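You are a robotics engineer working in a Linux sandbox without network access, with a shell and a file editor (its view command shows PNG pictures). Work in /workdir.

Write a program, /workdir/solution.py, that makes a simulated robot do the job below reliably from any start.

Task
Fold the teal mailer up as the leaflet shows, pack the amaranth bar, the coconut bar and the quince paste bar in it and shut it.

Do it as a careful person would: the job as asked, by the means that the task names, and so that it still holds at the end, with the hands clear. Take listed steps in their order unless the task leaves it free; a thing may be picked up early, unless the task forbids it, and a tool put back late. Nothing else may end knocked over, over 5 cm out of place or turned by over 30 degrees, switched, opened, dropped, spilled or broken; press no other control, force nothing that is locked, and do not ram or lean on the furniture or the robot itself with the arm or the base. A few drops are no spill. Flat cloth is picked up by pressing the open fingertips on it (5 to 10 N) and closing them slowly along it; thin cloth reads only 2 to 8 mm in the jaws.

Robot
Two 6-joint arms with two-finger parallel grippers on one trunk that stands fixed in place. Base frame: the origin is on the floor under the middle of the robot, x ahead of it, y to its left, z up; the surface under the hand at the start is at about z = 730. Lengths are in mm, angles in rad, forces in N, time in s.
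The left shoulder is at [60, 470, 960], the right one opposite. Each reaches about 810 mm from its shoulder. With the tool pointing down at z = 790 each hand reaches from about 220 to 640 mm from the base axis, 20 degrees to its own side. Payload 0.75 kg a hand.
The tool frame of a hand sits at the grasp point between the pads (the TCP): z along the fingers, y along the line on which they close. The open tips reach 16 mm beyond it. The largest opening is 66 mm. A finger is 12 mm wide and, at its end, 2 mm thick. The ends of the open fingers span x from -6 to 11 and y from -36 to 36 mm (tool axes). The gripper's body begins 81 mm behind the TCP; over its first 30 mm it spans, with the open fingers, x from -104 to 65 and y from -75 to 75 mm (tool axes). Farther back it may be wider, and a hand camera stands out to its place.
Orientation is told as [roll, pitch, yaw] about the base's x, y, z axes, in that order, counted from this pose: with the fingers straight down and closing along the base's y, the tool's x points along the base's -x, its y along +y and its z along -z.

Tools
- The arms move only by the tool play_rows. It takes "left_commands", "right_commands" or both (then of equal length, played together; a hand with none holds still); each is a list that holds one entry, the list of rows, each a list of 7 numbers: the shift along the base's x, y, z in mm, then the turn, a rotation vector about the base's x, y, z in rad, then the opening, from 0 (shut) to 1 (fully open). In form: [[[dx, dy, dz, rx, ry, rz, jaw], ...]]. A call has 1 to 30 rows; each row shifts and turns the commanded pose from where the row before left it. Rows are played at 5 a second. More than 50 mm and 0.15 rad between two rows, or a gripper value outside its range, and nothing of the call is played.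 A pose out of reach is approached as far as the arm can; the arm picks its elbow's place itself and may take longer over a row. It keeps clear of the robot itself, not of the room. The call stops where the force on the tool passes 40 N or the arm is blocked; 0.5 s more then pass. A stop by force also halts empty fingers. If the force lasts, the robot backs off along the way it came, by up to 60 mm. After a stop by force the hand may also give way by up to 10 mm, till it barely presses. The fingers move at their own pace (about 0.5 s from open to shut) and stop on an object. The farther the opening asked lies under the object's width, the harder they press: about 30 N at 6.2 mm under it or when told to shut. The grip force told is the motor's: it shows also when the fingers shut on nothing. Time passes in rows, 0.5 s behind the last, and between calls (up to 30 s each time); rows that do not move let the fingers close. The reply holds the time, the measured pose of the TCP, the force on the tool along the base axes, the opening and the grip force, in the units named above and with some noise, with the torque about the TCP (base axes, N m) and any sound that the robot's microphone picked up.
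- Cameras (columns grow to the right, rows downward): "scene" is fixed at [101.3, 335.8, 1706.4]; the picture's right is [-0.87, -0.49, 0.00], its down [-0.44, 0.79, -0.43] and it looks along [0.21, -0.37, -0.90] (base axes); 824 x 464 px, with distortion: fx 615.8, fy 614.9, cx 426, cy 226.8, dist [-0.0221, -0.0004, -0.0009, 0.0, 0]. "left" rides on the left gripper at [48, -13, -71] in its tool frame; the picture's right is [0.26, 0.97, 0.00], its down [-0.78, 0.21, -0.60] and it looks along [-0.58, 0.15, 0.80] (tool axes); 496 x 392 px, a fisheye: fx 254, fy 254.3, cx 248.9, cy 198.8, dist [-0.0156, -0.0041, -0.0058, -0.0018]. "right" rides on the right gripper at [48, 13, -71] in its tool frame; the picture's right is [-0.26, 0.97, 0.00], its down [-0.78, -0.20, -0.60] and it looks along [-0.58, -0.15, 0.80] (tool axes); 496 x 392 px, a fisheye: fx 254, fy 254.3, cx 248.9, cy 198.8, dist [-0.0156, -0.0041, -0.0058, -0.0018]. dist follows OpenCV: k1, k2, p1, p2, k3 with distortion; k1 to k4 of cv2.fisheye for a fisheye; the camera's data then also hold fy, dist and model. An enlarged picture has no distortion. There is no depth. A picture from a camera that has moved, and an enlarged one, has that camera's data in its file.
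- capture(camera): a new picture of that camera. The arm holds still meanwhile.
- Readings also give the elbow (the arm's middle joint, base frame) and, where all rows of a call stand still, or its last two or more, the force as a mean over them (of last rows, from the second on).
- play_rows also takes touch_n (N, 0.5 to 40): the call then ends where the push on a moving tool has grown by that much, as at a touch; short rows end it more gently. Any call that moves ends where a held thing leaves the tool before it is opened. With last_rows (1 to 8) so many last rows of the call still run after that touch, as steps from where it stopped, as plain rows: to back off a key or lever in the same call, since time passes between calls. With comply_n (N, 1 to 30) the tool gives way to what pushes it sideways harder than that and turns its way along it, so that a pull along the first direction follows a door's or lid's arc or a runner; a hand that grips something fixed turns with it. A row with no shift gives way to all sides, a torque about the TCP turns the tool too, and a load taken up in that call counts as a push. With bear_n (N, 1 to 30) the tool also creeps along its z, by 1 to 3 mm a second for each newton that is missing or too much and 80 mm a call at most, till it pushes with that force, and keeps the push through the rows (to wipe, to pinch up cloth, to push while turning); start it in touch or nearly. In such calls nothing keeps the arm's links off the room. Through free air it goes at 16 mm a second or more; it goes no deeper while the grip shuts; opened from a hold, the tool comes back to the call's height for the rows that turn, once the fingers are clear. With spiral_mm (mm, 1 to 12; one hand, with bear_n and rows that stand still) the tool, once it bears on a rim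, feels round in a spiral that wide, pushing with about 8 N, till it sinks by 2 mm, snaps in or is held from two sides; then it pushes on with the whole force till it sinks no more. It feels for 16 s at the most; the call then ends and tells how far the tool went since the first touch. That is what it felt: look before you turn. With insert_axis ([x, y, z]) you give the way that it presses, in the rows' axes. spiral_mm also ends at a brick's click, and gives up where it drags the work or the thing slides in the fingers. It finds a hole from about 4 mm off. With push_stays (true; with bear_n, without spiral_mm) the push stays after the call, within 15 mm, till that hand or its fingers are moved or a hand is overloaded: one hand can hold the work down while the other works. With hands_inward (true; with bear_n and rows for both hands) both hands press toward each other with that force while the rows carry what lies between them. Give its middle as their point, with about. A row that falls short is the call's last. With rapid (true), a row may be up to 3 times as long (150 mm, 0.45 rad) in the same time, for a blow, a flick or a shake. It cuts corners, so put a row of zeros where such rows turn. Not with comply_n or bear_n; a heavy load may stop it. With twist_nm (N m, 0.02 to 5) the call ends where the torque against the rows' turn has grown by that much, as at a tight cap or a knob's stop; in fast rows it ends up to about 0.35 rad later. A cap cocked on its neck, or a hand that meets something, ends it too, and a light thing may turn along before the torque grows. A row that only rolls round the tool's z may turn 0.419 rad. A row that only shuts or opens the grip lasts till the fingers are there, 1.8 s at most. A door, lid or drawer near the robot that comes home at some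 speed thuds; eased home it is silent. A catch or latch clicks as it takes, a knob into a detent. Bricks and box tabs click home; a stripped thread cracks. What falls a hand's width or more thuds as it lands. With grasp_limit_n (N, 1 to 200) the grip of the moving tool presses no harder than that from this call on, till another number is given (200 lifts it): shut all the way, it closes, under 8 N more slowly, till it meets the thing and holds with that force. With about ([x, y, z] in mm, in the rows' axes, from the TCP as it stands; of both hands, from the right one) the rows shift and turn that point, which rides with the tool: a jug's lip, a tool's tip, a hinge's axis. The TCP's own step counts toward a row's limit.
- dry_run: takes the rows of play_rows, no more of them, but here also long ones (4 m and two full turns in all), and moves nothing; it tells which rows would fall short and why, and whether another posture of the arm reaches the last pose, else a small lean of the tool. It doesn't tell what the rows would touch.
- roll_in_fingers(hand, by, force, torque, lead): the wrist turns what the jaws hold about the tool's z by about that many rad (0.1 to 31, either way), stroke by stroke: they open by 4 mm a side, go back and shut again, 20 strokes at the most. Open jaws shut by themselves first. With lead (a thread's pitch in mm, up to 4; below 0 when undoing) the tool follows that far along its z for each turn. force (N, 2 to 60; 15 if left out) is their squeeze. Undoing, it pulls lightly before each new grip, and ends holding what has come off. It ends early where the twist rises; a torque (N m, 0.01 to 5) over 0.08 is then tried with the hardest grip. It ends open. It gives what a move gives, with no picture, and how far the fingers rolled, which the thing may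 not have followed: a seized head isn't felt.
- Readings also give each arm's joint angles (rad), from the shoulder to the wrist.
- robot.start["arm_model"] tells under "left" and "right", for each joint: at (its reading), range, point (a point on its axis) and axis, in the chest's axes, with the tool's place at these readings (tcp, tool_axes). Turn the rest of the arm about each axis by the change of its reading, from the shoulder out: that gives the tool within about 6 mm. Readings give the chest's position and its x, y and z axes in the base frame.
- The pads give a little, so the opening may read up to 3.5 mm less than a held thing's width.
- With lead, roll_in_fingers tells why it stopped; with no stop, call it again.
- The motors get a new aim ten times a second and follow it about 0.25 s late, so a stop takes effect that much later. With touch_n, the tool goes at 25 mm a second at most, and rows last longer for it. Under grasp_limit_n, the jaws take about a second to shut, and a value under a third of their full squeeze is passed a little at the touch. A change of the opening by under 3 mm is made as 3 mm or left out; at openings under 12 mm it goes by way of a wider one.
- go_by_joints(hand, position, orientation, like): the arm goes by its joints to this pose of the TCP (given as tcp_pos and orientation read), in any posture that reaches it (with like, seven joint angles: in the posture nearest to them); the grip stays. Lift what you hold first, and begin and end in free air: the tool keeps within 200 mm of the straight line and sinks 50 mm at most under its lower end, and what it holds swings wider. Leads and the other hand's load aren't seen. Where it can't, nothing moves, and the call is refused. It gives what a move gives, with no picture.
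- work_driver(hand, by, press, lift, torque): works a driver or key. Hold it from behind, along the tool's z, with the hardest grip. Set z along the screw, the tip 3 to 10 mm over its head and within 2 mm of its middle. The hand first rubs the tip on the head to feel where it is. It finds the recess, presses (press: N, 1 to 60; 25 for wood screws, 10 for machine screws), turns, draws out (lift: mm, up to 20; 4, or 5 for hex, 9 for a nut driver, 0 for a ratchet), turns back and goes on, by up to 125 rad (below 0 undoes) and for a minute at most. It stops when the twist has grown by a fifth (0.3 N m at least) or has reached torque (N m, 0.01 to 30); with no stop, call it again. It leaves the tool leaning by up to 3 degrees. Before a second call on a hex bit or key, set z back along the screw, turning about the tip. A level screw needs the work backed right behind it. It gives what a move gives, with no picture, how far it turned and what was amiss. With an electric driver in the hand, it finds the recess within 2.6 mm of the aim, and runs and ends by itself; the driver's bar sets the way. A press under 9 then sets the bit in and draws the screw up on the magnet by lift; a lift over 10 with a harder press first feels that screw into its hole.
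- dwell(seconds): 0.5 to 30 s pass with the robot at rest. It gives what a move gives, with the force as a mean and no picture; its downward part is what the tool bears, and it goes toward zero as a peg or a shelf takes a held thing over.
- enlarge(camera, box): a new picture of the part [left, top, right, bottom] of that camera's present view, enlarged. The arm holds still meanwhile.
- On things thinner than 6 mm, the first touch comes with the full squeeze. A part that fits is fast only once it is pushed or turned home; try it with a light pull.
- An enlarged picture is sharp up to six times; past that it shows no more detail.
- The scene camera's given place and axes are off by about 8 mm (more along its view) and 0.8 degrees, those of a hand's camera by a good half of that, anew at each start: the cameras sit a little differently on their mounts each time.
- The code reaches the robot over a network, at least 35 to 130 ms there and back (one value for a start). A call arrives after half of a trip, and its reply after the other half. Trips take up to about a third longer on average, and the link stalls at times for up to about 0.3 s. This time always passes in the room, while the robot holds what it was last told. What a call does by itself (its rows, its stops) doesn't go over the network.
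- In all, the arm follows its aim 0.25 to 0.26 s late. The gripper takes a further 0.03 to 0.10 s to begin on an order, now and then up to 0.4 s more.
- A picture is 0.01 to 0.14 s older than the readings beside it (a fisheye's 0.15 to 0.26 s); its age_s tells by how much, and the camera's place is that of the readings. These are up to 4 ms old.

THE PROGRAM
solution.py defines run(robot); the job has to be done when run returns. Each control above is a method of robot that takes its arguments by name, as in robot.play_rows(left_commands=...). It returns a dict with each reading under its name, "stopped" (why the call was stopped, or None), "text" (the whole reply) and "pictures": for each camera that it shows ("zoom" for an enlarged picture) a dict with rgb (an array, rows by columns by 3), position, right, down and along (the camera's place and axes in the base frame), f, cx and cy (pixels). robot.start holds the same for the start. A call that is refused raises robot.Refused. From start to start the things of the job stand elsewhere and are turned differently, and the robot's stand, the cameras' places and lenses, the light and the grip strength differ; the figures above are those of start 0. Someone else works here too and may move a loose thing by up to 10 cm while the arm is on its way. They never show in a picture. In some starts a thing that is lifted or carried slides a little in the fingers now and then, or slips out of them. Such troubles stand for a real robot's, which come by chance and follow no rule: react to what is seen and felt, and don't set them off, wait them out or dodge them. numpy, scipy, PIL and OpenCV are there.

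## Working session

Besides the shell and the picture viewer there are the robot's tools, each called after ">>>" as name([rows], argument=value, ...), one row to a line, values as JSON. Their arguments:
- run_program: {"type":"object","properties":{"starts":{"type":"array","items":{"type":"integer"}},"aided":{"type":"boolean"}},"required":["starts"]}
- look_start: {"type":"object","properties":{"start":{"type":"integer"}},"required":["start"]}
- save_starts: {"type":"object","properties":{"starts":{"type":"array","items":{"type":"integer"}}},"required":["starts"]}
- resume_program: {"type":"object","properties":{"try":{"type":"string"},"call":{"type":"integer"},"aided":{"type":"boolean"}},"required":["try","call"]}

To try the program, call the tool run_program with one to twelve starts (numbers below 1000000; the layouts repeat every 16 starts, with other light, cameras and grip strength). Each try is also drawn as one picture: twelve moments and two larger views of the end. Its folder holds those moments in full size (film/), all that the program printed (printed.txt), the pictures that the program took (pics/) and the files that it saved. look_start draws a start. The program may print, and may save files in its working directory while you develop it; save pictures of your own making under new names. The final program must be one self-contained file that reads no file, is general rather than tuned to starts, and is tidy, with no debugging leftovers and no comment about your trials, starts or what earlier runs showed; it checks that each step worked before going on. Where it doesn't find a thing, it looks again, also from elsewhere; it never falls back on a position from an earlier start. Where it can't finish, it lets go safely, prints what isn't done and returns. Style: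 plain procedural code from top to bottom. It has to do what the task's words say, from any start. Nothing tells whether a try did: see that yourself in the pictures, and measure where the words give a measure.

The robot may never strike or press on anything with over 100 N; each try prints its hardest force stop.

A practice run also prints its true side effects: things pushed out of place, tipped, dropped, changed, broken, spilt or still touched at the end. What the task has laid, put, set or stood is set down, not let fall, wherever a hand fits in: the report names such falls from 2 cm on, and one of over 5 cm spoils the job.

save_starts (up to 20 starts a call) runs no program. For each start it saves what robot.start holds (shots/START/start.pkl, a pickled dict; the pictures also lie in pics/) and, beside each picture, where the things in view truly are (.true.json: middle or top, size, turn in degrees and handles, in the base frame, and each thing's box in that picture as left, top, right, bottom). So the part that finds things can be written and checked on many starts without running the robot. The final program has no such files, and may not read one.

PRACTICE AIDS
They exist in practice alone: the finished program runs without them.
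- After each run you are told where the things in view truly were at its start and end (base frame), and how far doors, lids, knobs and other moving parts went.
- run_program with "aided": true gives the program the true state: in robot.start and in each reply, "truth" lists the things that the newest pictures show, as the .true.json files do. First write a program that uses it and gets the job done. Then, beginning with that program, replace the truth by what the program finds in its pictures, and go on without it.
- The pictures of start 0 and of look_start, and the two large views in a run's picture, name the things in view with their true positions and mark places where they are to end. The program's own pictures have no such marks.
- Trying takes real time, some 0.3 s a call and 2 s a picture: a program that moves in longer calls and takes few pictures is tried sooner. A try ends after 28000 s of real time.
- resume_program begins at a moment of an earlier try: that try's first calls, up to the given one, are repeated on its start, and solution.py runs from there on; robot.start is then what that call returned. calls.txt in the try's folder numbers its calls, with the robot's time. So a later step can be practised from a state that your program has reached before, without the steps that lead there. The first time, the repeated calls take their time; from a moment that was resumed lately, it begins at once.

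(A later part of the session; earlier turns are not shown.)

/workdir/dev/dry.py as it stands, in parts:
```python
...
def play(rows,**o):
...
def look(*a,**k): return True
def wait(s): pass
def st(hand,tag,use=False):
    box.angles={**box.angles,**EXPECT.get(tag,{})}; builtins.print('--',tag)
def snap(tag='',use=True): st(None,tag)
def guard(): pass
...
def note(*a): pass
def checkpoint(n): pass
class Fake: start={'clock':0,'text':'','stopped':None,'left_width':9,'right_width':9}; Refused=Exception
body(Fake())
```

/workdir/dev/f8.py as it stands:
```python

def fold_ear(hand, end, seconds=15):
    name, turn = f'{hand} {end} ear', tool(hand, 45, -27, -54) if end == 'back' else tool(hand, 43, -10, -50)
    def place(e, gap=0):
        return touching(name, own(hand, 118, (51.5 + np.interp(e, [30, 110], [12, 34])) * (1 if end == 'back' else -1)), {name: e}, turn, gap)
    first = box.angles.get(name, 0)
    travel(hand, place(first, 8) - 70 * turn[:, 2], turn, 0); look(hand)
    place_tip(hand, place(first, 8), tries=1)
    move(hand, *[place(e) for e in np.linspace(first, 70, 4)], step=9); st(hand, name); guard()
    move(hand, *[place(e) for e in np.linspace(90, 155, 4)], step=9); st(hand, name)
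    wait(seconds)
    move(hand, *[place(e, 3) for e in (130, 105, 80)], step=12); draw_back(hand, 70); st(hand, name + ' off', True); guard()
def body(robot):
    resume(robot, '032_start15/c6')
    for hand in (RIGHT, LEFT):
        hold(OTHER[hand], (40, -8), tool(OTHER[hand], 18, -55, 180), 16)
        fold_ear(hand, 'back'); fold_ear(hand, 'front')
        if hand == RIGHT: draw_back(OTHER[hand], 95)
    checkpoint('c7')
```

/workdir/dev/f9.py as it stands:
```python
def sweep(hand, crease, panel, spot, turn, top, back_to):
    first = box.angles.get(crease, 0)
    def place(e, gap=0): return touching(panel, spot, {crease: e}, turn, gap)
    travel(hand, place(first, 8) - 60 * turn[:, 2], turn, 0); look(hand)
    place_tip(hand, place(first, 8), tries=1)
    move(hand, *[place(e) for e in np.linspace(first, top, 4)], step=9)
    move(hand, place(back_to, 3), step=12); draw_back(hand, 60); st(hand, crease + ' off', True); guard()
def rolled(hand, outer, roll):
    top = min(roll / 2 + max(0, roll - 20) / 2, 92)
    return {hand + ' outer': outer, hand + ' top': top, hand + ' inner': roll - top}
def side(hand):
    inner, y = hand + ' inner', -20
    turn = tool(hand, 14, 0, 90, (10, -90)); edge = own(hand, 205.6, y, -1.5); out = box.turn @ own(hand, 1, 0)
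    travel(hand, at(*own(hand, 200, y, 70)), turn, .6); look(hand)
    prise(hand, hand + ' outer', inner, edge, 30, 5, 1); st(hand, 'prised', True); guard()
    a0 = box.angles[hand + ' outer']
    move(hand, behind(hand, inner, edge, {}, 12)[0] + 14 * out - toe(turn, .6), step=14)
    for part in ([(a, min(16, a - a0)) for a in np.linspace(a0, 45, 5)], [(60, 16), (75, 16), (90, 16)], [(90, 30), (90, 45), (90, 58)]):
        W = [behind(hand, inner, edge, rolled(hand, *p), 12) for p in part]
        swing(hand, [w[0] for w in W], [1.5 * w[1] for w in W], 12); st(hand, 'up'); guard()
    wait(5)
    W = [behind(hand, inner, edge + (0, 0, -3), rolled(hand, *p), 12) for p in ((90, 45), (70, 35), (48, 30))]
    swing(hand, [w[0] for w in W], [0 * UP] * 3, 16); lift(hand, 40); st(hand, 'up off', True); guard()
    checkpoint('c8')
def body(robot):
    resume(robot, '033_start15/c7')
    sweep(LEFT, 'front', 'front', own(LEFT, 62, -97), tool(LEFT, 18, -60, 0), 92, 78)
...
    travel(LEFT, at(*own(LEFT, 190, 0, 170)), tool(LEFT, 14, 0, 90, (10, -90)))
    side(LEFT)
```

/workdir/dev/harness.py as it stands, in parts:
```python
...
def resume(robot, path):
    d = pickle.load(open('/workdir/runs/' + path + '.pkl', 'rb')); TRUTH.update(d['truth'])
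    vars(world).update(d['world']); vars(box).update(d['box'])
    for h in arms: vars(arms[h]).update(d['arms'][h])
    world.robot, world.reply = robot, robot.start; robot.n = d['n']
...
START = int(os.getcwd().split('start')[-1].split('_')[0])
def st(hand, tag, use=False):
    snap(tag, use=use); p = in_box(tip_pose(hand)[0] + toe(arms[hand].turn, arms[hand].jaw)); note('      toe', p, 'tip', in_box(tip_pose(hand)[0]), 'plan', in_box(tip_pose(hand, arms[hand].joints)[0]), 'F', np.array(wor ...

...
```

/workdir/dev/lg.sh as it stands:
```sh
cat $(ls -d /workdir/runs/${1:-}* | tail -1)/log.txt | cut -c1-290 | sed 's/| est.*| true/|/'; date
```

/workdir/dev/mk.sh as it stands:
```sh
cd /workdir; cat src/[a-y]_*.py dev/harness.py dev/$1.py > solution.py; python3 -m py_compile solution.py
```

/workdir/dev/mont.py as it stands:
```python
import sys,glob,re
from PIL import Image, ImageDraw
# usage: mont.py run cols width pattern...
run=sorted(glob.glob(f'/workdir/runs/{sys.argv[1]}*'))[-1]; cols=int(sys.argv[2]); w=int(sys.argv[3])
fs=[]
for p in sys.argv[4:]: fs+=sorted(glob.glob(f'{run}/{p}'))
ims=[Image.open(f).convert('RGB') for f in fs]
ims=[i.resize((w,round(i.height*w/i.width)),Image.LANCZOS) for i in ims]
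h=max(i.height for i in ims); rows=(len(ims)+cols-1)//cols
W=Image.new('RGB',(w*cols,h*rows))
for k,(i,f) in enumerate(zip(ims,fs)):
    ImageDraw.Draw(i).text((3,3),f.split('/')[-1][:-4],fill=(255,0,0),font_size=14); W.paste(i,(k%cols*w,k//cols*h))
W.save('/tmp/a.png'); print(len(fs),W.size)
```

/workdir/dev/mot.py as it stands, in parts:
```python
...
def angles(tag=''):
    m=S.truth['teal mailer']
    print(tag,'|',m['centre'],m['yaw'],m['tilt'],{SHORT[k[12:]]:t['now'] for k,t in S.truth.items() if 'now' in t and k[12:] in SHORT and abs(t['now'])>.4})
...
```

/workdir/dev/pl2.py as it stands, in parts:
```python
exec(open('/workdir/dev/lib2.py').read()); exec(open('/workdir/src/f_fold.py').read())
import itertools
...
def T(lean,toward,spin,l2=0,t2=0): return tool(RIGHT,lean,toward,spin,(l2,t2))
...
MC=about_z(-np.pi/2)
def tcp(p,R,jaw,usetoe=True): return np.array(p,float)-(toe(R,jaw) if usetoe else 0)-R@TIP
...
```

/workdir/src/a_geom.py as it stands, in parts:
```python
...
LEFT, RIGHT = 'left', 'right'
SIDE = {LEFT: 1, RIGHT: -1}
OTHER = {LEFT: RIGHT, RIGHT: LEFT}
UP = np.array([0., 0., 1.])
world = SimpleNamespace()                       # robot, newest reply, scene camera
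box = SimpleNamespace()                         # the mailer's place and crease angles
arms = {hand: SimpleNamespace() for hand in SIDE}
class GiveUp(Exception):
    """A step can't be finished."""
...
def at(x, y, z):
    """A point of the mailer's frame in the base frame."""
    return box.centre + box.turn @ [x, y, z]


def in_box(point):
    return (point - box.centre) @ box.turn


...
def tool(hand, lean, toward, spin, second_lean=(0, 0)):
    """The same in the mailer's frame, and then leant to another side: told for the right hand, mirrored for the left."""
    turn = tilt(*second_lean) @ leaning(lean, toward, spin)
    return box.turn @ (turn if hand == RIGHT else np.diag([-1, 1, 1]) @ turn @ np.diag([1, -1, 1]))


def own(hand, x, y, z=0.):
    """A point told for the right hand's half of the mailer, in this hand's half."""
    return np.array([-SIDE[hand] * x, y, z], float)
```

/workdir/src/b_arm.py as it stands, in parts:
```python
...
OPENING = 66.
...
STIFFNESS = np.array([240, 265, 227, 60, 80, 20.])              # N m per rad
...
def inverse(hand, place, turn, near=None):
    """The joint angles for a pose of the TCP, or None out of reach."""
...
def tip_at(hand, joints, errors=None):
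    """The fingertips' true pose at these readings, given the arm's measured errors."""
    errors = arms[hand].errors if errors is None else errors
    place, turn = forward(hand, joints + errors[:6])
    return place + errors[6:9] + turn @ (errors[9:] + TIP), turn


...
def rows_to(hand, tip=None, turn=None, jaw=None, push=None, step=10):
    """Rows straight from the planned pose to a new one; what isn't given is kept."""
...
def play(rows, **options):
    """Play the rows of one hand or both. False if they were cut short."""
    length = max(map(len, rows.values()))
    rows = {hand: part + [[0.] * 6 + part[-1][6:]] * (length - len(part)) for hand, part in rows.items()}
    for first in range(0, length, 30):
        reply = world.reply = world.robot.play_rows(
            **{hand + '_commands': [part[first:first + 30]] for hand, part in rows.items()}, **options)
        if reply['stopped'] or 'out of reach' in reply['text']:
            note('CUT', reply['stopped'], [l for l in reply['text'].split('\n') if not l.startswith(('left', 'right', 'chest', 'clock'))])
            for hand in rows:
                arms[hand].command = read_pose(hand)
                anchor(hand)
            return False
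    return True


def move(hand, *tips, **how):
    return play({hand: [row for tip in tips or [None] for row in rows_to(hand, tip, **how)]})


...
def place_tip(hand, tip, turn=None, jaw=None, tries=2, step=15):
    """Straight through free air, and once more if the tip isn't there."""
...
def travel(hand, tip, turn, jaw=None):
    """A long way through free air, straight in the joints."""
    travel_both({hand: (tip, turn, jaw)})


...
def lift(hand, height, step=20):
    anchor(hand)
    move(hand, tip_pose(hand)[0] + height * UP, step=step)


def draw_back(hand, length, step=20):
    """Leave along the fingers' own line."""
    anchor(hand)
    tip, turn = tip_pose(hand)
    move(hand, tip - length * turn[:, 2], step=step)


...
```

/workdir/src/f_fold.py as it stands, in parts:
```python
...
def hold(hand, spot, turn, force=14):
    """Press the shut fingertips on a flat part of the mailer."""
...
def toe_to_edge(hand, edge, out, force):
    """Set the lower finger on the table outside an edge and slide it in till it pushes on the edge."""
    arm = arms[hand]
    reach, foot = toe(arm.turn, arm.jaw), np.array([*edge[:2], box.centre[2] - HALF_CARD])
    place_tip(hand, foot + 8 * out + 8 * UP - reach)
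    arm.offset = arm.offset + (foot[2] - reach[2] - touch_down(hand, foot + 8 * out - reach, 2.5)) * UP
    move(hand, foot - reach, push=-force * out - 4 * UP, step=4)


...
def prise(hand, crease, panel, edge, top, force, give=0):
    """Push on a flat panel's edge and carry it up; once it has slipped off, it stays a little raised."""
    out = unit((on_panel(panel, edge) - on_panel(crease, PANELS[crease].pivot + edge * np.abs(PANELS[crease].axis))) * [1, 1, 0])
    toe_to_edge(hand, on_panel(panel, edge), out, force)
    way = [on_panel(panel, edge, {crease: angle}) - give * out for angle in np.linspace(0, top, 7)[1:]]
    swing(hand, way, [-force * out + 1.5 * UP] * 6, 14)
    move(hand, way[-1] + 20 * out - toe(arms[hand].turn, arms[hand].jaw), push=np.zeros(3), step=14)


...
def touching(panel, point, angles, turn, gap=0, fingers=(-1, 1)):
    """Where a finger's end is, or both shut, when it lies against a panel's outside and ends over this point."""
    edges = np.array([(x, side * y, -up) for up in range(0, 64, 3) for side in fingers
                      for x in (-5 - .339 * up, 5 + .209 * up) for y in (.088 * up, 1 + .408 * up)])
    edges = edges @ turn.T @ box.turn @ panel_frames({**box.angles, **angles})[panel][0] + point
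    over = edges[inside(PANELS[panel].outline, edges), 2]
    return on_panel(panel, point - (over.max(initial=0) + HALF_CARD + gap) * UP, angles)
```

```bash
cd /workdir; python3 - <<'E'
f8=open('dev/f8.py').read(); f9=open('dev/f9.py').read()
s=f8[:f8.index('def body')]+f9[:f9.index('def body')]+'''
def roll(hand):
    inner, y, s = hand + ' inner', -18, SIDE[hand]
    spot = own(hand, 191, y); o0 = box.angles[hand + ' outer']; r0 = box.angles[hand + ' top'] + box.angles[inner]
    def pose(outer, r, gap=0, jaw=.88):
        turn = tool(hand, np.interp(r, [50, 95], [14, 0]), 0, 90, (10, -90))
        end = touching(inner, spot, rolled(hand, outer, r), turn, gap, (s,))
        if r > 95: jaw = (np.interp(r, [95, 170], [92, 86]) - abs(in_box(end)[0])) / OPENING
        return end - s * turn[:, 1] * jaw * OPENING / 2, turn, jaw
    tip, turn, jaw = pose(o0, r0, 12)
    travel(hand, tip + 45 * UP + 12 * box.turn @ own(hand, 1, 0), turn, jaw); look(hand)
    place_tip(hand, *pose(o0, r0, 12), tries=1); st(hand, 'roll ready')
    for part in ([((o0 + 90) / 2, r0 + 5), (90, r0 + 10), (90, 65), (90, 90)], [(90, 105), (90, 120), (90, 135)], [(90, 150), (90, 165)]):
        play({hand: [row for p in part for row in rows_to(hand, *pose(*p), step=7)]}, grasp_limit_n=20); world.robot.capture(camera=hand); st(hand, 'roll'); guard()
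    play({hand: rows_to(hand, at(*own(hand, 80, y, 20)), jaw=.1, step=4) + rows_to(hand, jaw=0) * 5}); world.robot.capture(camera=hand); st(hand, 'pinched')
    checkpoint('c9')
    play({hand: rows_to(hand, jaw=.45) * 4}); lift(hand, 70); world.robot.capture(camera=hand); st(hand, 'let go', True)
def body(robot):
    resume(robot, '032_start15/c6')
    for hand in (RIGHT, LEFT):
        hold(OTHER[hand], (28, -17), tool(OTHER[hand], 24, -13, 146), 16)
        fold_ear(hand, 'back'); fold_ear(hand, 'front')
        if hand == RIGHT: draw_back(OTHER[hand], 95)
    checkpoint('c7')
    sweep(LEFT, 'front', 'front', own(LEFT, 62, -97), tool(LEFT, 25, -15, -40), 92, 78)
    travel(LEFT, at(*own(LEFT, 170, 70, 190)), tool(LEFT, 38, 0, 0, (12, 90)))
    sweep(LEFT, 'back', 'lid', own(LEFT, 40, 195), tool(LEFT, 38, 0, 0, (12, 90)), 94, 78)
    travel(LEFT, at(*own(LEFT, 190, 0, 170)), tool(LEFT, 14, 0, 90, (10, -90)))
    side(LEFT)
    roll(LEFT)
'''
s=s.replace("st(hand, name); guard()","").replace("step=9); st(hand, name)\n","step=9)\n")
open('dev/f10.py','w').write(s)
s=open('dev/dry.py').read()
s=s.replace("Refused=Exception","Refused=Exception; capture=lambda *a,**k:0")
open('dev/dry.py','w').write(s)
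E
sh dev/mk.sh f10; python3 dev/dry.py "{'right back ear off':{'right back ear':88},'right front ear off':{'right front ear':88},'left back ear off':{'left back ear':88},'left front ear off':{'left front ear':88,'front':70,'back':65},'front off':{'front':83},'back off':{'back':84},'prised':{'left outer':6},'up off':{'left outer':48,'left top':22,'left inner':10}}"
```

```text
l travel 36 body (31, 'rail/left wing') fing (25, 'tuck') hand 99 low 99 plat 73 q2 0.55 q3 1.61 q5 0.61 q4 1.1 q6 2.9
l place_tip 6 body (-10, 'cube/tuck') fing (1, 'front') hand 99 low 64 plat 73 q2 0.79 q3 1.45 q5 0.55 q4 0.4 q6 2.9
l touch_down 6 body (6, 'rail/left wing') fing (1, 'floor') hand 99 low 58 plat 81 q2 0.83 q3 1.40 q5 0.55 q4 0.4 q6 2.9
r  8 body (5, 'rail/right wing') fing (5, 'right wing') hand 70 low 54 plat 79 q2 0.57 q3 2.04 q5 0.33 q4 2.3 q6 2.2
-- right back ear off
-- right front ear off
l  5 body (-11, 'cube/tuck') fing (10, 'front') hand 99 low 75 plat 75 q2 0.77 q3 1.45 q5 0.57 q4 0.4 q6 2.9
r place_tip 6 body (-9, 'cube/tuck') fing (-4, 'right front ear') hand 80 low 64 plat 72 q2 0.60 q3 1.89 q5 0.33 q4 0.6 q6 2.5
r touch_down 6 body (6, 'rail/right wing') fing (-3, 'right front ear') hand 74 low 58 plat 80 q2 0.63 q3 1.85 q5 0.33 q4 0.6 q6 2.4
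l travel 36 body (21, 'rail/left wing') fing (19, 'left wing') hand 78 low 82 plat 82 q2 0.56 q3 1.59 q5 0.36 q4 1.9 q6 2.8
l  8 body (5, 'rail/left wing') fing (5, 'left wing') hand 70 low 54 plat 79 q2 0.72 q3 1.69 q5 0.19 q4 2.3 q6 2.0
l  6 body (11, 'housing/left wing') fing (12, 'left wing') hand 74 low 54 plat 79 q2 0.69 q3 1.73 q5 0.20 q4 2.3 q6 2.0
l draw_back 4 body (46, 'housing/left wing') fing (36, 'left outer') hand 99 low 66 plat 79 q2 0.59 q3 1.95 q5 0.28 q4 2.3 q6 2.0
-- left back ear off
-- left front ear off
-- front off
-- back off
-- prised
-- up
-- up
-- up
-- up off
-- roll ready
l  21 body (6, 'cube/tuck') fing (-5, 'left inner') hand 30 low 99 plat 45 q2 0.76 q3 1.24 q5 0.60 q4 0.1 q6 2.4
-- roll
l  6 body (-5, 'cube/tuck') fing (6, 'left front ear') hand 14 low 99 plat 39 q2 0.82 q3 1.21 q5 1.02 q4 0.1 q6 2.0
-- roll
l  3 body (-2, 'rail/left inner') fing (4, 'left front ear') hand 14 low 99 plat 36 q2 0.83 q3 1.25 q5 0.97 q4 0.1 q6 2.0
-- roll
l  3 body (-1, 'rail/left inner') fing (-2, 'left front ear') hand 18 low 99 plat 36 q2 0.82 q3 1.30 q5 0.96 q4 0.1 q6 2.0
-- pinched
l  1 body (-1, 'rail/left inner') fing (3, 'left outer') hand 20 low 99 plat 36 q2 0.81 q3 1.31 q5 0.96 q4 0.1 q6 2.0
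l lift 4 body (11, 'cube/tuck') fing (4, 'tuck') hand 26 low 99 plat 39 q2 0.78 q3 1.28 q5 1.00 q4 0.1 q6 2.0
-- let go
```

```bash
cd /workdir; sed -i 's/24, -13, 146)/24, -18, 165)/; s/(28, -17)/(26, -15)/; s/np.interp(r, \[50, 95\], \[14, 0\])/np.interp(r, [50, 95, 135, 165], [14, 8, 6, 0])/' dev/f10.py; sh dev/mk.sh f10; cat > dev/exp1.txt <<'E'
{'right back ear off':{'right back ear':88,'back':70},'right front ear off':{'right front ear':88,'front':74},'left back ear off':{'left back ear':88},'left front ear off':{'left front ear':88,'front':70,'back':65},'front off':{'front':83},'back off':{'back':84},'prised':{'left outer':6},'up off':{'left outer':48,'left top':22,'left inner':10}}
E
python3 dev/dry.py "$(cat dev/exp1.txt)" | cut -c1-110
```

```text
l place_tip 6 body (-6, 'cube/tuck') fing (2, 'front') hand 99 low 64 plat 77 q2 0.80 q3 1.45 q5 0.53 q4 0.3 q
l touch_down 6 body (3, 'rail/lid') fing (1, 'floor') hand 99 low 58 plat 87 q2 0.83 q3 1.40 q5 0.53 q4 0.3 q6
r  8 body (5, 'rail/right wing') fing (5, 'right wing') hand 56 low 54 plat 79 q2 0.57 q3 2.04 q5 0.33 q4 2.3 
-- right back ear off
-- right front ear off
l  10 body (22, 'housing/left wing') fing (-5, 'left back ear') hand 99 low 28 plat 88 q2 0.76 q3 1.76 q5 0.27
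l  8 body (16, 'rail/left wing') fing (15, 'back') hand 56 low 61 plat 87 q2 0.73 q3 1.65 q5 0.20 q4 2.2 q6 1.
l  6 body (25, 'rail/left wing') fing (22, 'back') hand 63 low 61 plat 87 q2 0.70 q3 1.70 q5 0.20 q4 2.2 q6 1.
l draw_back 4 body (54, 'cube/left front ear') fing (40, 'left back ear') hand 99 low 74 plat 88 q2 0.58 q3 1.
-- left back ear off
-- left front ear off
-- front off
-- back off
-- prised
-- up
-- up
l swing 5 body (28, 'cube/tuck') fing (11, 'tuck') hand 4 low 99 plat 69 q2 0.72 q3 1.24 q5 0.89 q4 0.0 q6 2.1
-- up
-- up off
-- roll ready
-- roll
l  6 body (1, 'rail/left inner') fing (5, 'left inner') hand 12 low 99 plat 38 q2 0.77 q3 1.36 q5 0.86 q4 0.1 
-- roll
l  2 body (-2, 'rail/left inner') fing (4, 'left front ear') hand 6 low 99 plat 36 q2 0.82 q3 1.29 q5 0.91 q4 
-- roll
l  3 body (-1, 'rail/left inner') fing (-2, 'left front ear') hand 8 low 99 plat 36 q2 0.82 q3 1.30 q5 0.96 q4
-- pinched
l  1 body (-1, 'rail/left inner') fing (3, 'left outer') hand 10 low 99 plat 36 q2 0.81 q3 1.31 q5 0.96 q4 0.1
l lift 4 body (11, 'cube/tuck') fing (4, 'tuck') hand 15 low 99 plat 39 q2 0.78 q3 1.28 q5 1.00 q4 0.1 q6 2.0
-- let go
```

>>> resume_program(try="032_start15", call=156, aided=true)

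```text
start 15: the program ran to its end; ended at 532 s after 102 calls; force stops 2, the hardest at 62 N; side effects: none; picture: runs/035_start15/film.png
truly, at the start (base frame, mm): teal mailer middle [295.0, -44.0, 731.0], turned -120.0 degrees; amaranth bar middle [446.0, 205.0, 738.0], turned -85.0 degrees; teal mailer inside top [299.0, -46.0, 733.0], turned -120.0 degrees; coconut bar middle [249.0, 225.0, 738.0], turned -98.0 degrees; quince paste bar middle [563.0, 185.0, 738.0], turned 134.0 degrees; teal mailer front wall middle [225.0, -5.0, 731.0], turned to 0.0 degrees (shut 90.0, open 0.0); teal mailer back wall middle [366.0, -85.0, 731.0], turned to -0.0 degrees (shut 90.0, open 0.0); teal mailer left outer wall middle [351.0, 54.0, 731.0], turned to -0.0 degrees (shut 90.0, open 0.0); teal mailer left inner wall middle [383.0, 110.0, 731.0], turned to -0.0 degrees (shut 90.0, open 0.0); teal mailer left front ear middle [277.0, 84.0, 731.0], turned to -0.0 degrees (shut 90.0, open 0.0); teal mailer right outer wall middle [239.0, -143.0, 731.0], turned to -0.0 degrees (shut 90.0, open 0.0); teal mailer left back ear middle [415.0, 5.0, 731.0], turned to 0.0 degrees (shut 90.0, open 0.0); teal mailer right front ear middle [175.0, -94.0, 731.0], turned to -0.0 degrees (shut 90.0, open 0.0); teal mailer left wall top middle [368.0, 82.0, 731.0], turned to -0.0 degrees (shut 90.0, open 0.0); teal mailer right back ear middle [314.0, -173.0, 731.0], turned to 0.0 degrees (shut 90.0, open 0.0); teal mailer right wall top middle [223.0, -171.0, 731.0], turned to -0.0 degrees (shut 90.0, open 0.0)
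truly, at the end (base frame, mm): teal mailer middle [377.0, -53.0, 731.0], turned -87.0 degrees; amaranth bar middle [446.0, 205.0, 738.0], turned -85.0 degrees; teal mailer inside top [381.0, -53.0, 733.0], turned -87.0 degrees; coconut bar middle [249.0, 225.0, 738.0], turned -98.0 degrees; quince paste bar middle [563.0, 185.0, 738.0], turned 134.0 degrees; teal mailer front wall middle [318.0, -56.0, 760.0], turned to 75.5 degrees (shut 90.0, open 0.0); teal mailer right front ear middle [344.0, -139.0, 764.0], turned to 78.2 degrees (shut 90.0, open 0.0); teal mailer right back ear middle [414.0, -132.0, 762.0], turned to 87.4 degrees (shut 90.0, open 0.0); teal mailer left lid wing middle [430.0, 44.0, 840.0], turned to 0.1 degrees (shut 90.0, open 0.0); teal mailer left front ear middle [336.0, 25.0, 764.0], turned to 88.8 degrees (shut 90.0, open 0.0); teal mailer back wall middle [432.0, -50.0, 761.0], turned to 82.6 degrees (shut 90.0, open 0.0); teal mailer right outer wall middle [383.0, -166.0, 732.0], turned to 0.2 degrees (shut 90.0, open 0.0); teal mailer tuck flap middle [409.0, -51.0, 883.0], turned to 104.0 degrees (shut 90.0, open 0.0); teal mailer left back ear middle [406.0, 28.0, 762.0], turned to 92.4 degrees (shut 90.0, open 0.0); teal mailer lid middle [435.0, -50.0, 840.0], turned to 8.3 degrees (shut 90.0, open 0.0); teal mailer right wall top middle [385.0, -199.0, 732.0], turned to -0.0 degrees (shut 90.0, open 0.0)
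truly, parts that move: teal mailer front wall turns from 90 (shut) to 0 (open) degrees: 0 at the start, 0 to 88.2 on the way, 75.5 at the end; teal mailer back wall turns from 90 (shut) to 0 (open) degrees: -0 at the start, -0 to 86.1 on the way, 82.6 at the end; teal mailer left outer wall turns from 90 (shut) to 0 (open) degrees: -0 at the start, -0 to 0.5 on the way, 0 at the end; teal mailer left inner wall turns from 90 (shut) to 0 (open) degrees: -0 at the start, -1.4 to -0 on the way, -0.2 at the end; teal mailer left front ear turns from 90 (shut) to 0 (open) degrees: -0 at the start, -0.7 to 149.6 on the way, 88.8 at the end; teal mailer right outer wall turns from 90 (shut) to 0 (open) degrees: -0 at the start, -0 to 0.2 on the way, 0.2 at the end; teal mailer left back ear turns from 90 (shut) to 0 (open) degrees: 0 at the start, -1.1 to 154.8 on the way, 92.4 at the end; teal mailer right front ear turns from 90 (shut) to 0 (open) degrees: -0 at the start, -0.7 to 143.4 on the way, 78.2 at the end
```

```bash
cd /workdir; sh dev/lg.sh
```

```text
   hold l tip [-24.5 -14.4   2.9] plan [-21.6 -13.8   3.5] F [ 5.6  5.4 17.1] w 0.0
look right 159 [0.3 0.3 0.4] moved [ 3.5  0.1 -0.4] offset [0.4 0.1 0.5]
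[169 t=354] right back ear off (174) | [374.0, -51.0] -89.0 0 tuck=104 lid=8 front=81 back=69 RBear=88
      toe [139.5  -6.   76.2] tip [137.6  -2.7  79.4] plan [136.7  -3.5  78.5] F [-2.1  2.7 -3.1] w 0.0
look right 180 [0.4 0.5 0.6] moved [ 0.6  0.5 -0.9] offset [0.4 0.1 0.1]
[178 t=382] right front ear off (197) | [373.0, -50.0] -89.0 0 tuck=104 lid=8 front=74 back=69 RFear=86 RBear=88
      toe [143.2 -33.6  79.2] tip [140.9 -30.1  81.9] plan [141.2 -29.8  82.1] F [-1.9  2.2 -2.3] w 0.0
   hold r tip [ 24.6 -15.5   2.6] plan [ 21.6 -13.8   3.5] F [-4.5  5.2 15. ] w 0.0
look left 133 [0.4 0.3 0.5] moved [6.2 3.1 1. ] offset [0. 0. 0.]
[192 t=428] left back ear off (154) | [369.0, -46.0] -90.0 0 LBear=92 tuck=104 lid=8 front=74 back=65 RFear=78 RBear=88
      toe [-139.     1.1   85.6] tip [-137.1    4.5   88.8] plan [-138.2    4.8   87.1] F [ 3.4  2.5 -3.5] w 0.0
look left 134 [0.4 0.5 0.7] moved [ 1.5 -0.5 -0.5] offset [0. 0. 1.]
[201 t=456] left front ear off (184) | [369.0, -46.0] -90.0 0 LFear=89 LBear=92 tuck=104 lid=8 front=71 back=65 RFear=78 RBear=88
      toe [-144.8  -36.4   84.4] tip [-142.5  -32.9   87.1] plan [-142.7  -32.3   86.1] F [ 4.3  2.7 -2.5] w 0.0
CHECKPOINT c7 after call 201 clock 455.6
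look left 116 [0.7 0.4 0.8] moved [-0.7  1.4 -0.1] offset [0.  0.  0.5]
[208 t=465] front off (174) | [369.0, -46.0] -90.0 0 LFear=89 LBear=92 tuck=104 lid=8 front=83 back=65 RFear=78 RBear=88
      toe [-88.  -88.1  93.5] tip [-84.5 -85.1  95.4] plan [-85.8 -84.7  95.7] F [ 4.5  2.7 -2.8] w 0.0
look left 55 [1.8 1.2 1.1] moved [1.9 1.2 0.9] offset [0.  0.  0.4]
[216 t=477] back off (187) | [365.0, -44.0] -86.0 0 LFear=89 LBear=92 tuck=104 lid=9 front=82 back=85 RFear=78 RBear=88
      toe [-77.4  98.5 180.9] tip [-73.4  98.8 183.9] plan [-71.6  99.7 186.5] F [ 4.8  6.5 -1.2] w 0.0
look left 124 [0.3 0.6 0.5] moved [ 1.3 -0.5 -1.6] offset [0.  0.  1.2]
[226 t=491] prised (153) | [366.0, -45.0] -87.0 0 LFear=89 LBear=92 tuck=104 lid=9 front=82 back=84 RFear=78 RBear=88
      toe [-209.7  -21.9   60.1] tip [-190.   -18.    65.7] plan [-190.9  -18.1   65.8] F [ 3.6  4.5 -2.3] w 40.0
[229 t=496] up (125) | [366.0, -45.0] -87.0 0 LFear=89 LBear=92 Ltop=2 tuck=104 lid=9 front=82 back=84 RFear=78 RBear=88
      toe [-150.3  -18.7   87.3] tip [-130.6  -14.7   92.9] plan [-135.3  -15.8   89.8] F [-4.9 -2.   0.7] w 40.0
[231 t=499] up (143) | [366.0, -45.0] -87.0 0 LFear=89 LBear=92 Ltop=2 tuck=104 lid=9 front=82 back=84 RFear=78 RBear=88
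      toe [-68.4 -20.3 110.4] tip [-48.7 -16.4 116.1] plan [-52.  -16.2 114.6] F [-6.1 -2.1  0.2] w 40.0
[233 t=500] up (159) | [366.0, -45.0] -87.0 0 LFear=89 LBear=92 Ltop=2 tuck=104 lid=9 front=82 back=84 RFear=78 RBear=88
      toe [-40.8 -21.6  88. ] tip [-21.2 -17.6  93.6] plan [-21.7 -16.   94.1] F [-5.6 -3.6  0.6] w 40.0
[237 t=510] up off (114) | [366.0, -45.0] -87.0 0 LFear=89 LBear=92 Ltop=2 tuck=104 lid=9 front=82 back=84 RFear=78 RBear=88
      toe [-136.6  -18.5  135.4] tip [-116.9  -14.6  141.1] plan [-118.7  -16.4  137.8] F [ 0.1  0.3 -3.2] w 40.0
CHECKPOINT c8 after call 237 clock 509.5
  TEXT 238 stopped in row 7 (left hand): the force on the tool passed its limit at 62 N (the readings are from after the stop); the commanded pose is now the measured one
CUT stopped in row 7 (left hand): the force on the tool passed its limit at 62 N (the readings are from after the stop); the commanded pose is now the measured one ['stops so far: 1, the hardest at 62 N', 'stopped in row 7 (left hand): the force on the tool passed its limit at 62 N (the re
look left 79 [0.3 0.3 0.4] moved [ 1.2 -0.6  0.8] offset [0.  0.  0.7]
  TEXT 240 stopped in row 5 (left hand): the force on the tool passed its limit at 54 N (the readings are from after the stop); the commanded pose is now the measured one
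CUT stopped in row 5 (left hand): the force on the tool passed its limit at 54 N (the readings are from after the stop); the commanded pose is now the measured one ['stops so far: 2, the hardest at 62 N', 'stopped in row 5 (left hand): the force on the tool passed its limit at 54 N (the re
[241 t=514] roll ready (103) | [377.0, -50.0] -87.0 0 LFear=89 LBear=92 tuck=104 lid=9 front=76 back=83 RFear=78 RBear=88
      toe [-204.1  -19.4    5.6] tip [-175.5  -16.1   13.5] plan [-175.5  -16.1   13.5] F [1.  2.  4.4] w 57.0
[245 t=522] roll (106) | [377.0, -50.0] -87.0 0 LFear=89 LBear=92 tuck=104 lid=8 front=76 back=83 RFear=78 RBear=88
      toe [-88.8 -19.3  60.9] tip [-59.6 -15.5  66.1] plan [-63.2 -17.4  58.3] F [-6.1 -3.2  0.6] w 57.7
[248 t=524] roll (107) | [377.0, -50.0] -87.0 0 LFear=92 LBear=92 tuck=104 lid=8 front=76 back=83 RFear=78 RBear=88
      toe [-81.9 -19.1  35.1] tip [-59.8 -14.9  38.2] plan [-67.6 -17.5  28.6] F [-3.4 -1.7  1.8] w 42.9
[251 t=525] roll (111) | [377.0, -52.0] -87.0 0 LFear=90 LBear=92 tuck=104 lid=8 front=76 back=83 RFear=78 RBear=88
      toe [-72.1 -20.6  26.8] tip [-72.1 -15.9  27.6] plan [-76.4 -17.8  18.9] F [-8.  -3.9  0.9] w 24.8
[254 t=528] pinched (102) | [377.0, -53.0] -87.0 0 LFear=89 LBear=92 tuck=104 lid=8 front=76 back=83 RFear=78 RBear=87
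      toe [-81.7 -20.2  23.7] tip [-81.7 -15.6  24.5] plan [-81.4 -18.4  20. ] F [5.6 3.  0.3] w 2.2
CHECKPOINT c9 after call 254 clock 527.8
[258 t=531] let go (135) | [377.0, -53.0] -87.0 0 LFear=89 LBear=92 tuck=104 lid=8 front=76 back=83 RFear=78 RBear=87
      toe [-76.5 -17.5 102.2] tip [-76.5 -12.8 103. ] plan [-81.3 -14.7  94.8] F [-1.6 -0.2 -3. ] w 30.0
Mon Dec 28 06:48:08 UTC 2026
```

```bash
cd /workdir; ls runs/035_start15/pics | grep png | tr '\n' ' '; sed -n 217,227p runs/035_start15/calls.txt | tr '\n' ';'
```

```text
201_right.png 209_zoom.png 211_right.png 219_zoom.png 227_left.png 235_zoom.png 237_left.png 245_zoom.png 247_left.png 252_zoom.png 255_left.png 261_zoom.png 264_left.png 271_zoom.png 274_zoom.png 276_zoom.png 278_zoom.png 283_zoom.png 285_left.png 287_zoom.png 290_left.png 291_zoom.png 293_left.png 294_zoom.png 296_left.png 297_zoom.png 299_left.png 300_zoom.png 303_left.png 304_zoom.png 217 481.6 s play_rows;218 483.0 s play_rows;219 483.4 s capture;220 484.9 s play_rows;221 485.7 s play_rows;222 486.9 s play_rows;223 488.2 s play_rows;224 490.2 s play_rows;225 491.2 s play_rows;226 491.4 s enlarge;227 493.1 s play_rows;
```

```bash
cd /workdir; python3 dev/mont.py 035 2 760 'pics/264_left.png' 'pics/271_zoom.png' 'pics/285_left.png' 'pics/304_zoom.png'
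```

```text
4 (1520, 1202)
```

View /tmp/a.png

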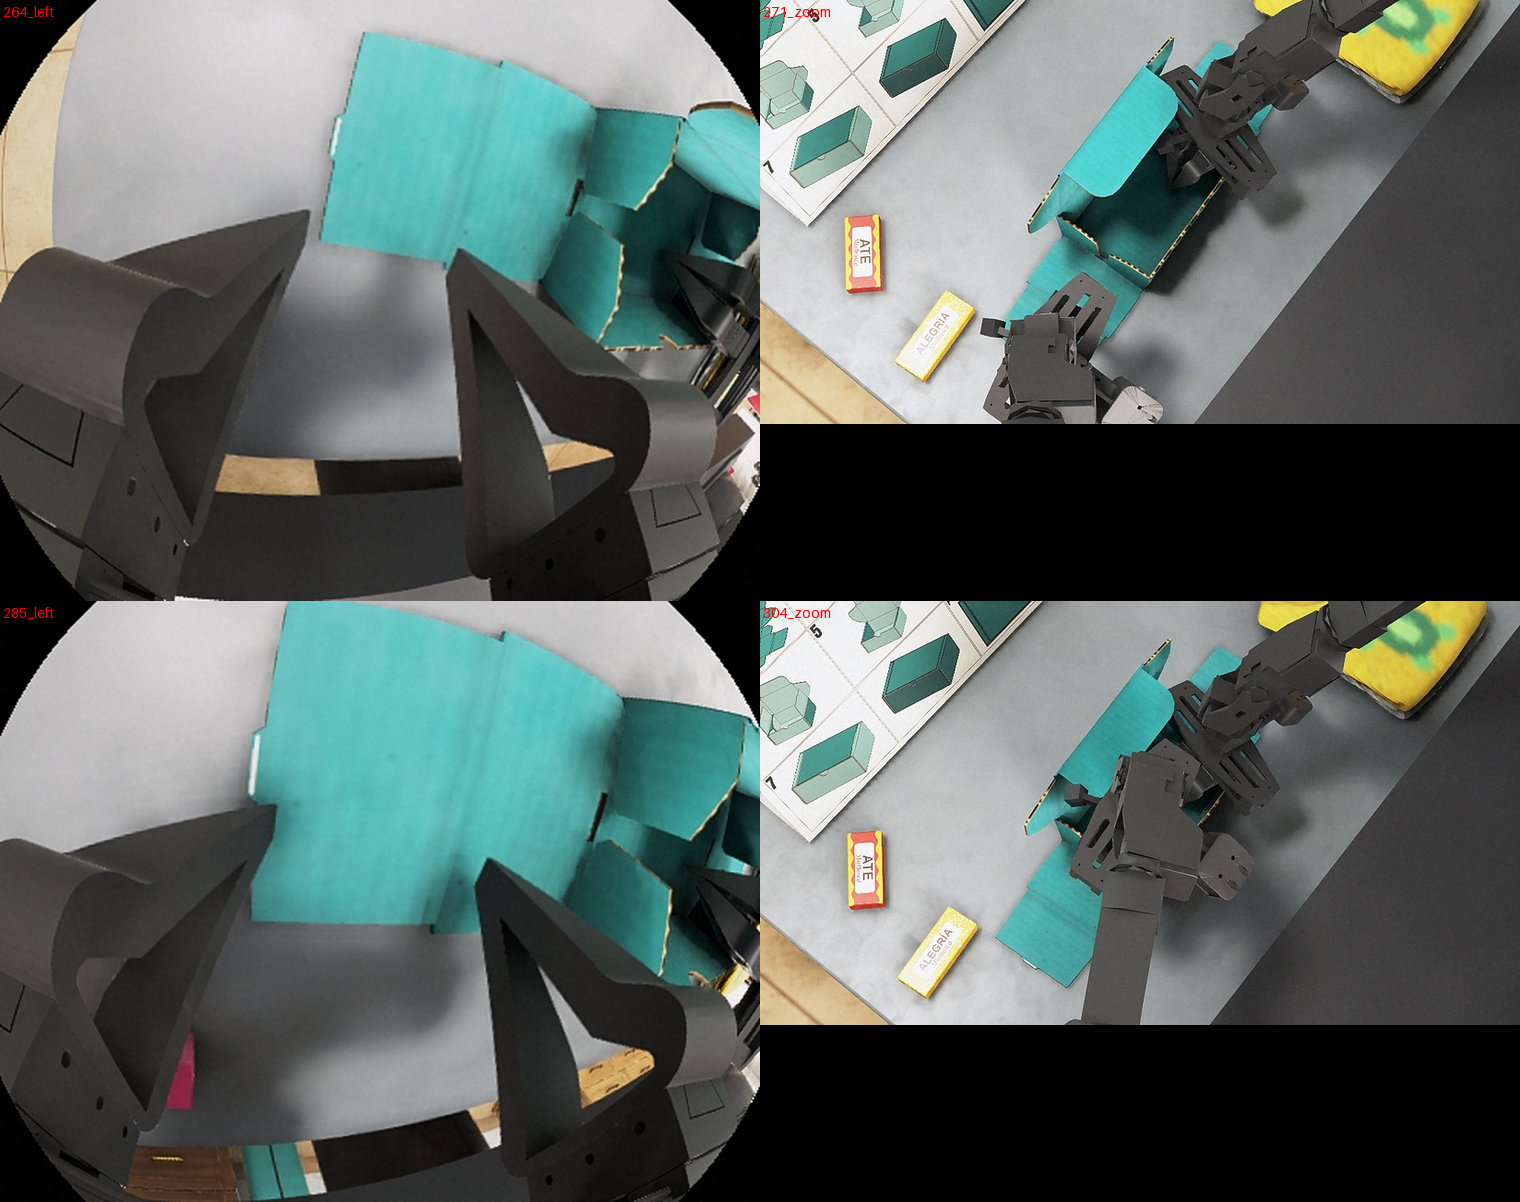

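```bash
cd /workdir; python3 - <<'E'
s=open('src/f_fold.py').read()
s=s.replace("    move(hand, way[-1] + 20 * out","    st(hand, 'prise top')\n    move(hand, way[-1] + 20 * out")
open('src/f_fold.py','w').write(s)
s=open('dev/f10.py').read()
a=s.index("    resume(robot"); b=s.index("    sweep(LEFT, 'front'")
s=s[:a]+"    resume(robot, '035_start15/c7')\n"+s[b:]
s=s.replace("92, 78)","90, 78)").replace("94, 78)","90, 78)").replace("own(LEFT, 40, 195)","own(LEFT, 20, 195)").replace("edge, 30, 5, 1)","edge, 48, 5, 2)")
s=s.replace("    a0 = box.angles[hand + ' outer']\n","    a0 = box.angles[hand + ' outer']\n    if a0 < 1: raise GiveUp('flat')\n").replace("    side(LEFT)","    checkpoint('c7b')\n    side(LEFT)")
s=s.replace("    tip, turn, jaw = pose(o0, r0, 12)\n","    if o0 < 25: raise GiveUp('low')\n    tip, turn, jaw = pose(o0, r0, 12)\n")
open('dev/f11.py','w').write(s)
s=open('src/b_arm.py').read()
s=s.replace("note('CUT', reply['stopped'], [l for l in reply['text'].split('\\n') if not l.startswith(('left', 'right', 'chest', 'clock'))])","note('CUT', [l[:150] for l in reply['text'].split('\\n') if 'reach' in l])")
open('src/b_arm.py','w').write(s)
E
sh dev/mk.sh f11; python3 dev/dry.py "$(cat dev/exp1.txt)" | cut -c1-110 | grep -v '^--' | tail -3
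```

```text
l  2 body (-2, 'rail/left inner') fing (5, 'left front ear') hand 12 low 99 plat 31 q2 0.79 q3 1.35 q5 0.88 q4
l  3 body (-1, 'rail/left inner') fing (-1, 'left front ear') hand 14 low 99 plat 32 q2 0.78 q3 1.37 q5 0.93 q
l  1 body (-1, 'rail/left inner') fing (3, 'left outer') hand 16 low 99 plat 32 q2 0.78 q3 1.38 q5 0.93 q4 0.1
```

>>> resume_program(try="035_start15", call=201, aided=true)

```text
start 15: the program ran to its end; ended at 492 s after 26 calls; force stops 0; side effects: gift box is still touched; picture: runs/036_start15/film.png
truly, at the start (base frame, mm): teal mailer middle [295.0, -44.0, 731.0], turned -120.0 degrees; amaranth bar middle [446.0, 205.0, 738.0], turned -85.0 degrees; teal mailer inside top [299.0, -46.0, 733.0], turned -120.0 degrees; coconut bar middle [249.0, 225.0, 738.0], turned -98.0 degrees; quince paste bar middle [563.0, 185.0, 738.0], turned 134.0 degrees; teal mailer front wall middle [225.0, -5.0, 731.0], turned to 0.0 degrees (shut 90.0, open 0.0); teal mailer back wall middle [366.0, -85.0, 731.0], turned to -0.0 degrees (shut 90.0, open 0.0); teal mailer left outer wall middle [351.0, 54.0, 731.0], turned to -0.0 degrees (shut 90.0, open 0.0); teal mailer left inner wall middle [383.0, 110.0, 731.0], turned to -0.0 degrees (shut 90.0, open 0.0); teal mailer left front ear middle [277.0, 84.0, 731.0], turned to -0.0 degrees (shut 90.0, open 0.0); teal mailer right outer wall middle [239.0, -143.0, 731.0], turned to -0.0 degrees (shut 90.0, open 0.0); teal mailer left back ear middle [415.0, 5.0, 731.0], turned to 0.0 degrees (shut 90.0, open 0.0); teal mailer right front ear middle [175.0, -94.0, 731.0], turned to -0.0 degrees (shut 90.0, open 0.0); teal mailer left wall top middle [368.0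, 82.0, 731.0], turned to -0.0 degrees (shut 90.0, open 0.0); teal mailer right back ear middle [314.0, -173.0, 731.0], turned to 0.0 degrees (shut 90.0, open 0.0); teal mailer right wall top middle [223.0, -171.0, 731.0], turned to -0.0 degrees (shut 90.0, open 0.0)
truly, at the end (base frame, mm): teal mailer middle [368.0, -46.0, 731.0], turned -89.0 degrees; amaranth bar middle [446.0, 205.0, 738.0], turned -85.0 degrees; teal mailer inside top [372.0, -46.0, 733.0], turned -89.0 degrees; coconut bar middle [249.0, 225.0, 738.0], turned -98.0 degrees; quince paste bar middle [563.0, 185.0, 738.0], turned 134.0 degrees; teal mailer right front ear middle [336.0, -131.0, 762.0], turned to 78.2 degrees (shut 90.0, open 0.0); teal mailer front wall middle [313.0, -47.0, 760.0], turned to 82.5 degrees (shut 90.0, open 0.0); teal mailer right back ear middle [401.0, -127.0, 762.0], turned to 87.5 degrees (shut 90.0, open 0.0); teal mailer right outer wall middle [369.0, -159.0, 732.0], turned to 0.0 degrees (shut 90.0, open 0.0); teal mailer back wall middle [423.0, -46.0, 761.0], turned to 83.8 degrees (shut 90.0, open 0.0); teal mailer right wall top middle [370.0, -192.0, 732.0], turned to -0.0 degrees (shut 90.0, open 0.0); teal mailer left lid wing middle [423.0, 48.0, 840.0], turned to 0.1 degrees (shut 90.0, open 0.0); teal mailer left inner wall middle [366.0, 132.0, 732.0], turned to -0.9 degrees (shut 90.0, open 0.0); teal mailer left wall top middle [366.0, 100.0, 732.0], turned to 0.7 degrees (shut 90.0, open 0.0); teal mailer left front ear middle [334.0, 33.0, 762.0], turned to 89.3 degrees (shut 90.0, open 0.0); teal mailer lid middle [424.0, -46.0, 840.0], turned to 8.5 degrees (shut 90.0, open 0.0)
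truly, parts that move: teal mailer front wall turns from 90 (shut) to 0 (open) degrees: 0 at the start, 0 to 88 on the way, 82.5 at the end; teal mailer back wall turns from 90 (shut) to 0 (open) degrees: -0 at the start, -0 to 85.2 on the way, 83.8 at the end; teal mailer left outer wall turns from 90 (shut) to 0 (open) degrees: -0 at the start, -0 to -0 on the way, 0 at the end; teal mailer left inner wall turns from 90 (shut) to 0 (open) degrees: -0 at the start, -0.9 to -0 on the way, -0.9 at the end; teal mailer left front ear turns from 90 (shut) to 0 (open) degrees: -0 at the start, -0.7 to 149.6 on the way, 89.3 at the end; teal mailer right outer wall turns from 90 (shut) to 0 (open) degrees: -0 at the start, -0 to -0 on the way, 0 at the end; teal mailer left back ear turns from 90 (shut) to 0 (open) degrees: 0 at the start, -1.1 to 154.8 on the way, 92.5 at the end; teal mailer right front ear turns from 90 (shut) to 0 (open) degrees: -0 at the start, -0.7 to 143.4 on the way, 78.2 at the end
```

```bash
cd /workdir; sh dev/lg.sh
```

```text
look left 118 [0.7 0.4 0.8] moved [-0.4  1.4 -0.4] offset [0.  0.  0.5]
[208 t=464] front off (176) | [369.0, -46.0] -90.0 0 RFear=78 front=83 RBear=88 back=65 LFear=89 LBear=92 tuck=104 lid=8
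      toe [-89.7 -87.3  92.5] tip [-86.3 -84.3  94.5] plan [-87.  -84.7  95.2] F [ 5.5  3.  -3. ] w 0.0
look left 52 [1.6 1.2 1.1] moved [2.4 0.4 0.8] offset [0.  0.  0.1]
[216 t=476] back off (185) | [368.0, -45.0] -89.0 0 RFear=78 front=82 RBear=88 back=85 LFear=89 LBear=92 tuck=104 lid=9
      toe [-63.2  92.1 177.9] tip [-59.2  92.5 180.9] plan [-57.6  94.3 184.2] F [ 5.9  7.8 -0.2] w 0.0
CHECKPOINT c7b after call 217 clock 481.4
look left 124 [0.3 0.6 0.5] moved [ 1.3 -0.6 -1.5] offset [0.  0.  0.8]
[225 t=491] prise top (98) | [368.0, -46.0] -89.0 0 RFear=78 front=82 RBear=88 back=84 LFear=89 LBear=92 tuck=104 lid=8
      toe [-155.5  -20.1  100.2] tip [-135.8  -16.2  105.8] plan [-146.3  -18.5   95.8] F [-0.3 -0.1 -3.3] w 40.0
[227 t=492] prised (131) | [368.0, -46.0] -89.0 0 RFear=78 front=82 RBear=88 back=84 LFear=89 LBear=92 tuck=104 lid=8
      toe [-185.2  -22.3   90.2] tip [-165.6  -18.3   95.9] plan [-166.4  -17.9   95.8] F [ 4.1  3.1 -2.3] w 40.0
Traceback (most recent call last):
  File "solution.py", line 967, in run
    try: body(Spy(robot))
         ~~~~^^^^^^^^^^^^
  File "solution.py", line 1042, in body
    side(LEFT)
    ~~~~^^^^^^
  File "solution.py", line 1008, in side
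    if a0 < 1: raise GiveUp('flat')
               ^^^^^^^^^^^^^^^^^^^^
<run_path>.GiveUp: flat

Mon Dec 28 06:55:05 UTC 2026
```

```bash
cd /workdir; python3 - <<'E'
s=open('src/f_fold.py').read()
s=s.replace("""    move(hand, foot - reach, push=-force * out - 4 * UP, step=4)
""","""    st(hand, 'down')
    play({hand: rows_to(hand, push=-6 * UP) + rows_to(hand, foot - reach, push=-2.5 * out - 6 * UP, step=4)})
    st(hand, 'slid')
    move(hand, push=-(force + 2) * out - 6 * UP)
    st(hand, 'pushing')
""")
open('src/f_fold.py','w').write(s)
s=open('dev/f11.py').read()
a=s.index("    resume(robot"); b=s.index("    side(LEFT)")
s=s[:a]+"    resume(robot, '036_start15/c7b')\n"+s[b:]
open('dev/f11.py','w').write(s)
s=open('dev/harness.py').read()
s=s.replace("def st(hand, tag, use=False):\n    snap(tag, use=use); p","def st(hand, tag, use=False, pic=True):\n    (snap(tag, use=use) if pic else note('  ', tag)); p")
open('dev/harness.py','w').write(s)
s=open('src/f_fold.py').read()
for t in('down','slid','pushing'): s=s.replace(f"st(hand, '{t}')",f"st(hand, '{t}', pic=False)")
open('src/f_fold.py','w').write(s)
s=open('dev/dry.py').read()
s=s.replace("def st(hand,tag,use=False):","def st(hand,tag,use=False,pic=True):")
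open('dev/dry.py','w').write(s)
E
sh dev/mk.sh f11; cat > /tmp/c.py <<'E'
exec(open('/workdir/dev/pl2.py').read())
np.set_printoptions(precision=2)
for h,p,c in((LEFT,(-205,-20,0),(368,-46)),(RIGHT,(205,-20,0),(375,30))):
  R=tool(h,14,0,90,(10,-90)); q=inverse(h,MC@tcp(p,R,.6)+(*c,731),MC@R); arms[h].errors=np.zeros(12)
  J=np.column_stack([(tip_at(h,q+n)[0]-tip_at(h,q)[0])/1e-5 for n in 1e-5*np.eye(6)]); print(MC.T@(J/STIFFNESS)@J.T@MC/1000)
E
python3 /tmp/c.py
```

```text
[[1.22 0.37 0.74]
 [0.37 1.29 0.69]
 [0.74 0.69 1.04]]
[[ 1.15 -0.38 -0.69]
 [-0.38  1.34  0.72]
 [-0.69  0.72  1.  ]]
```

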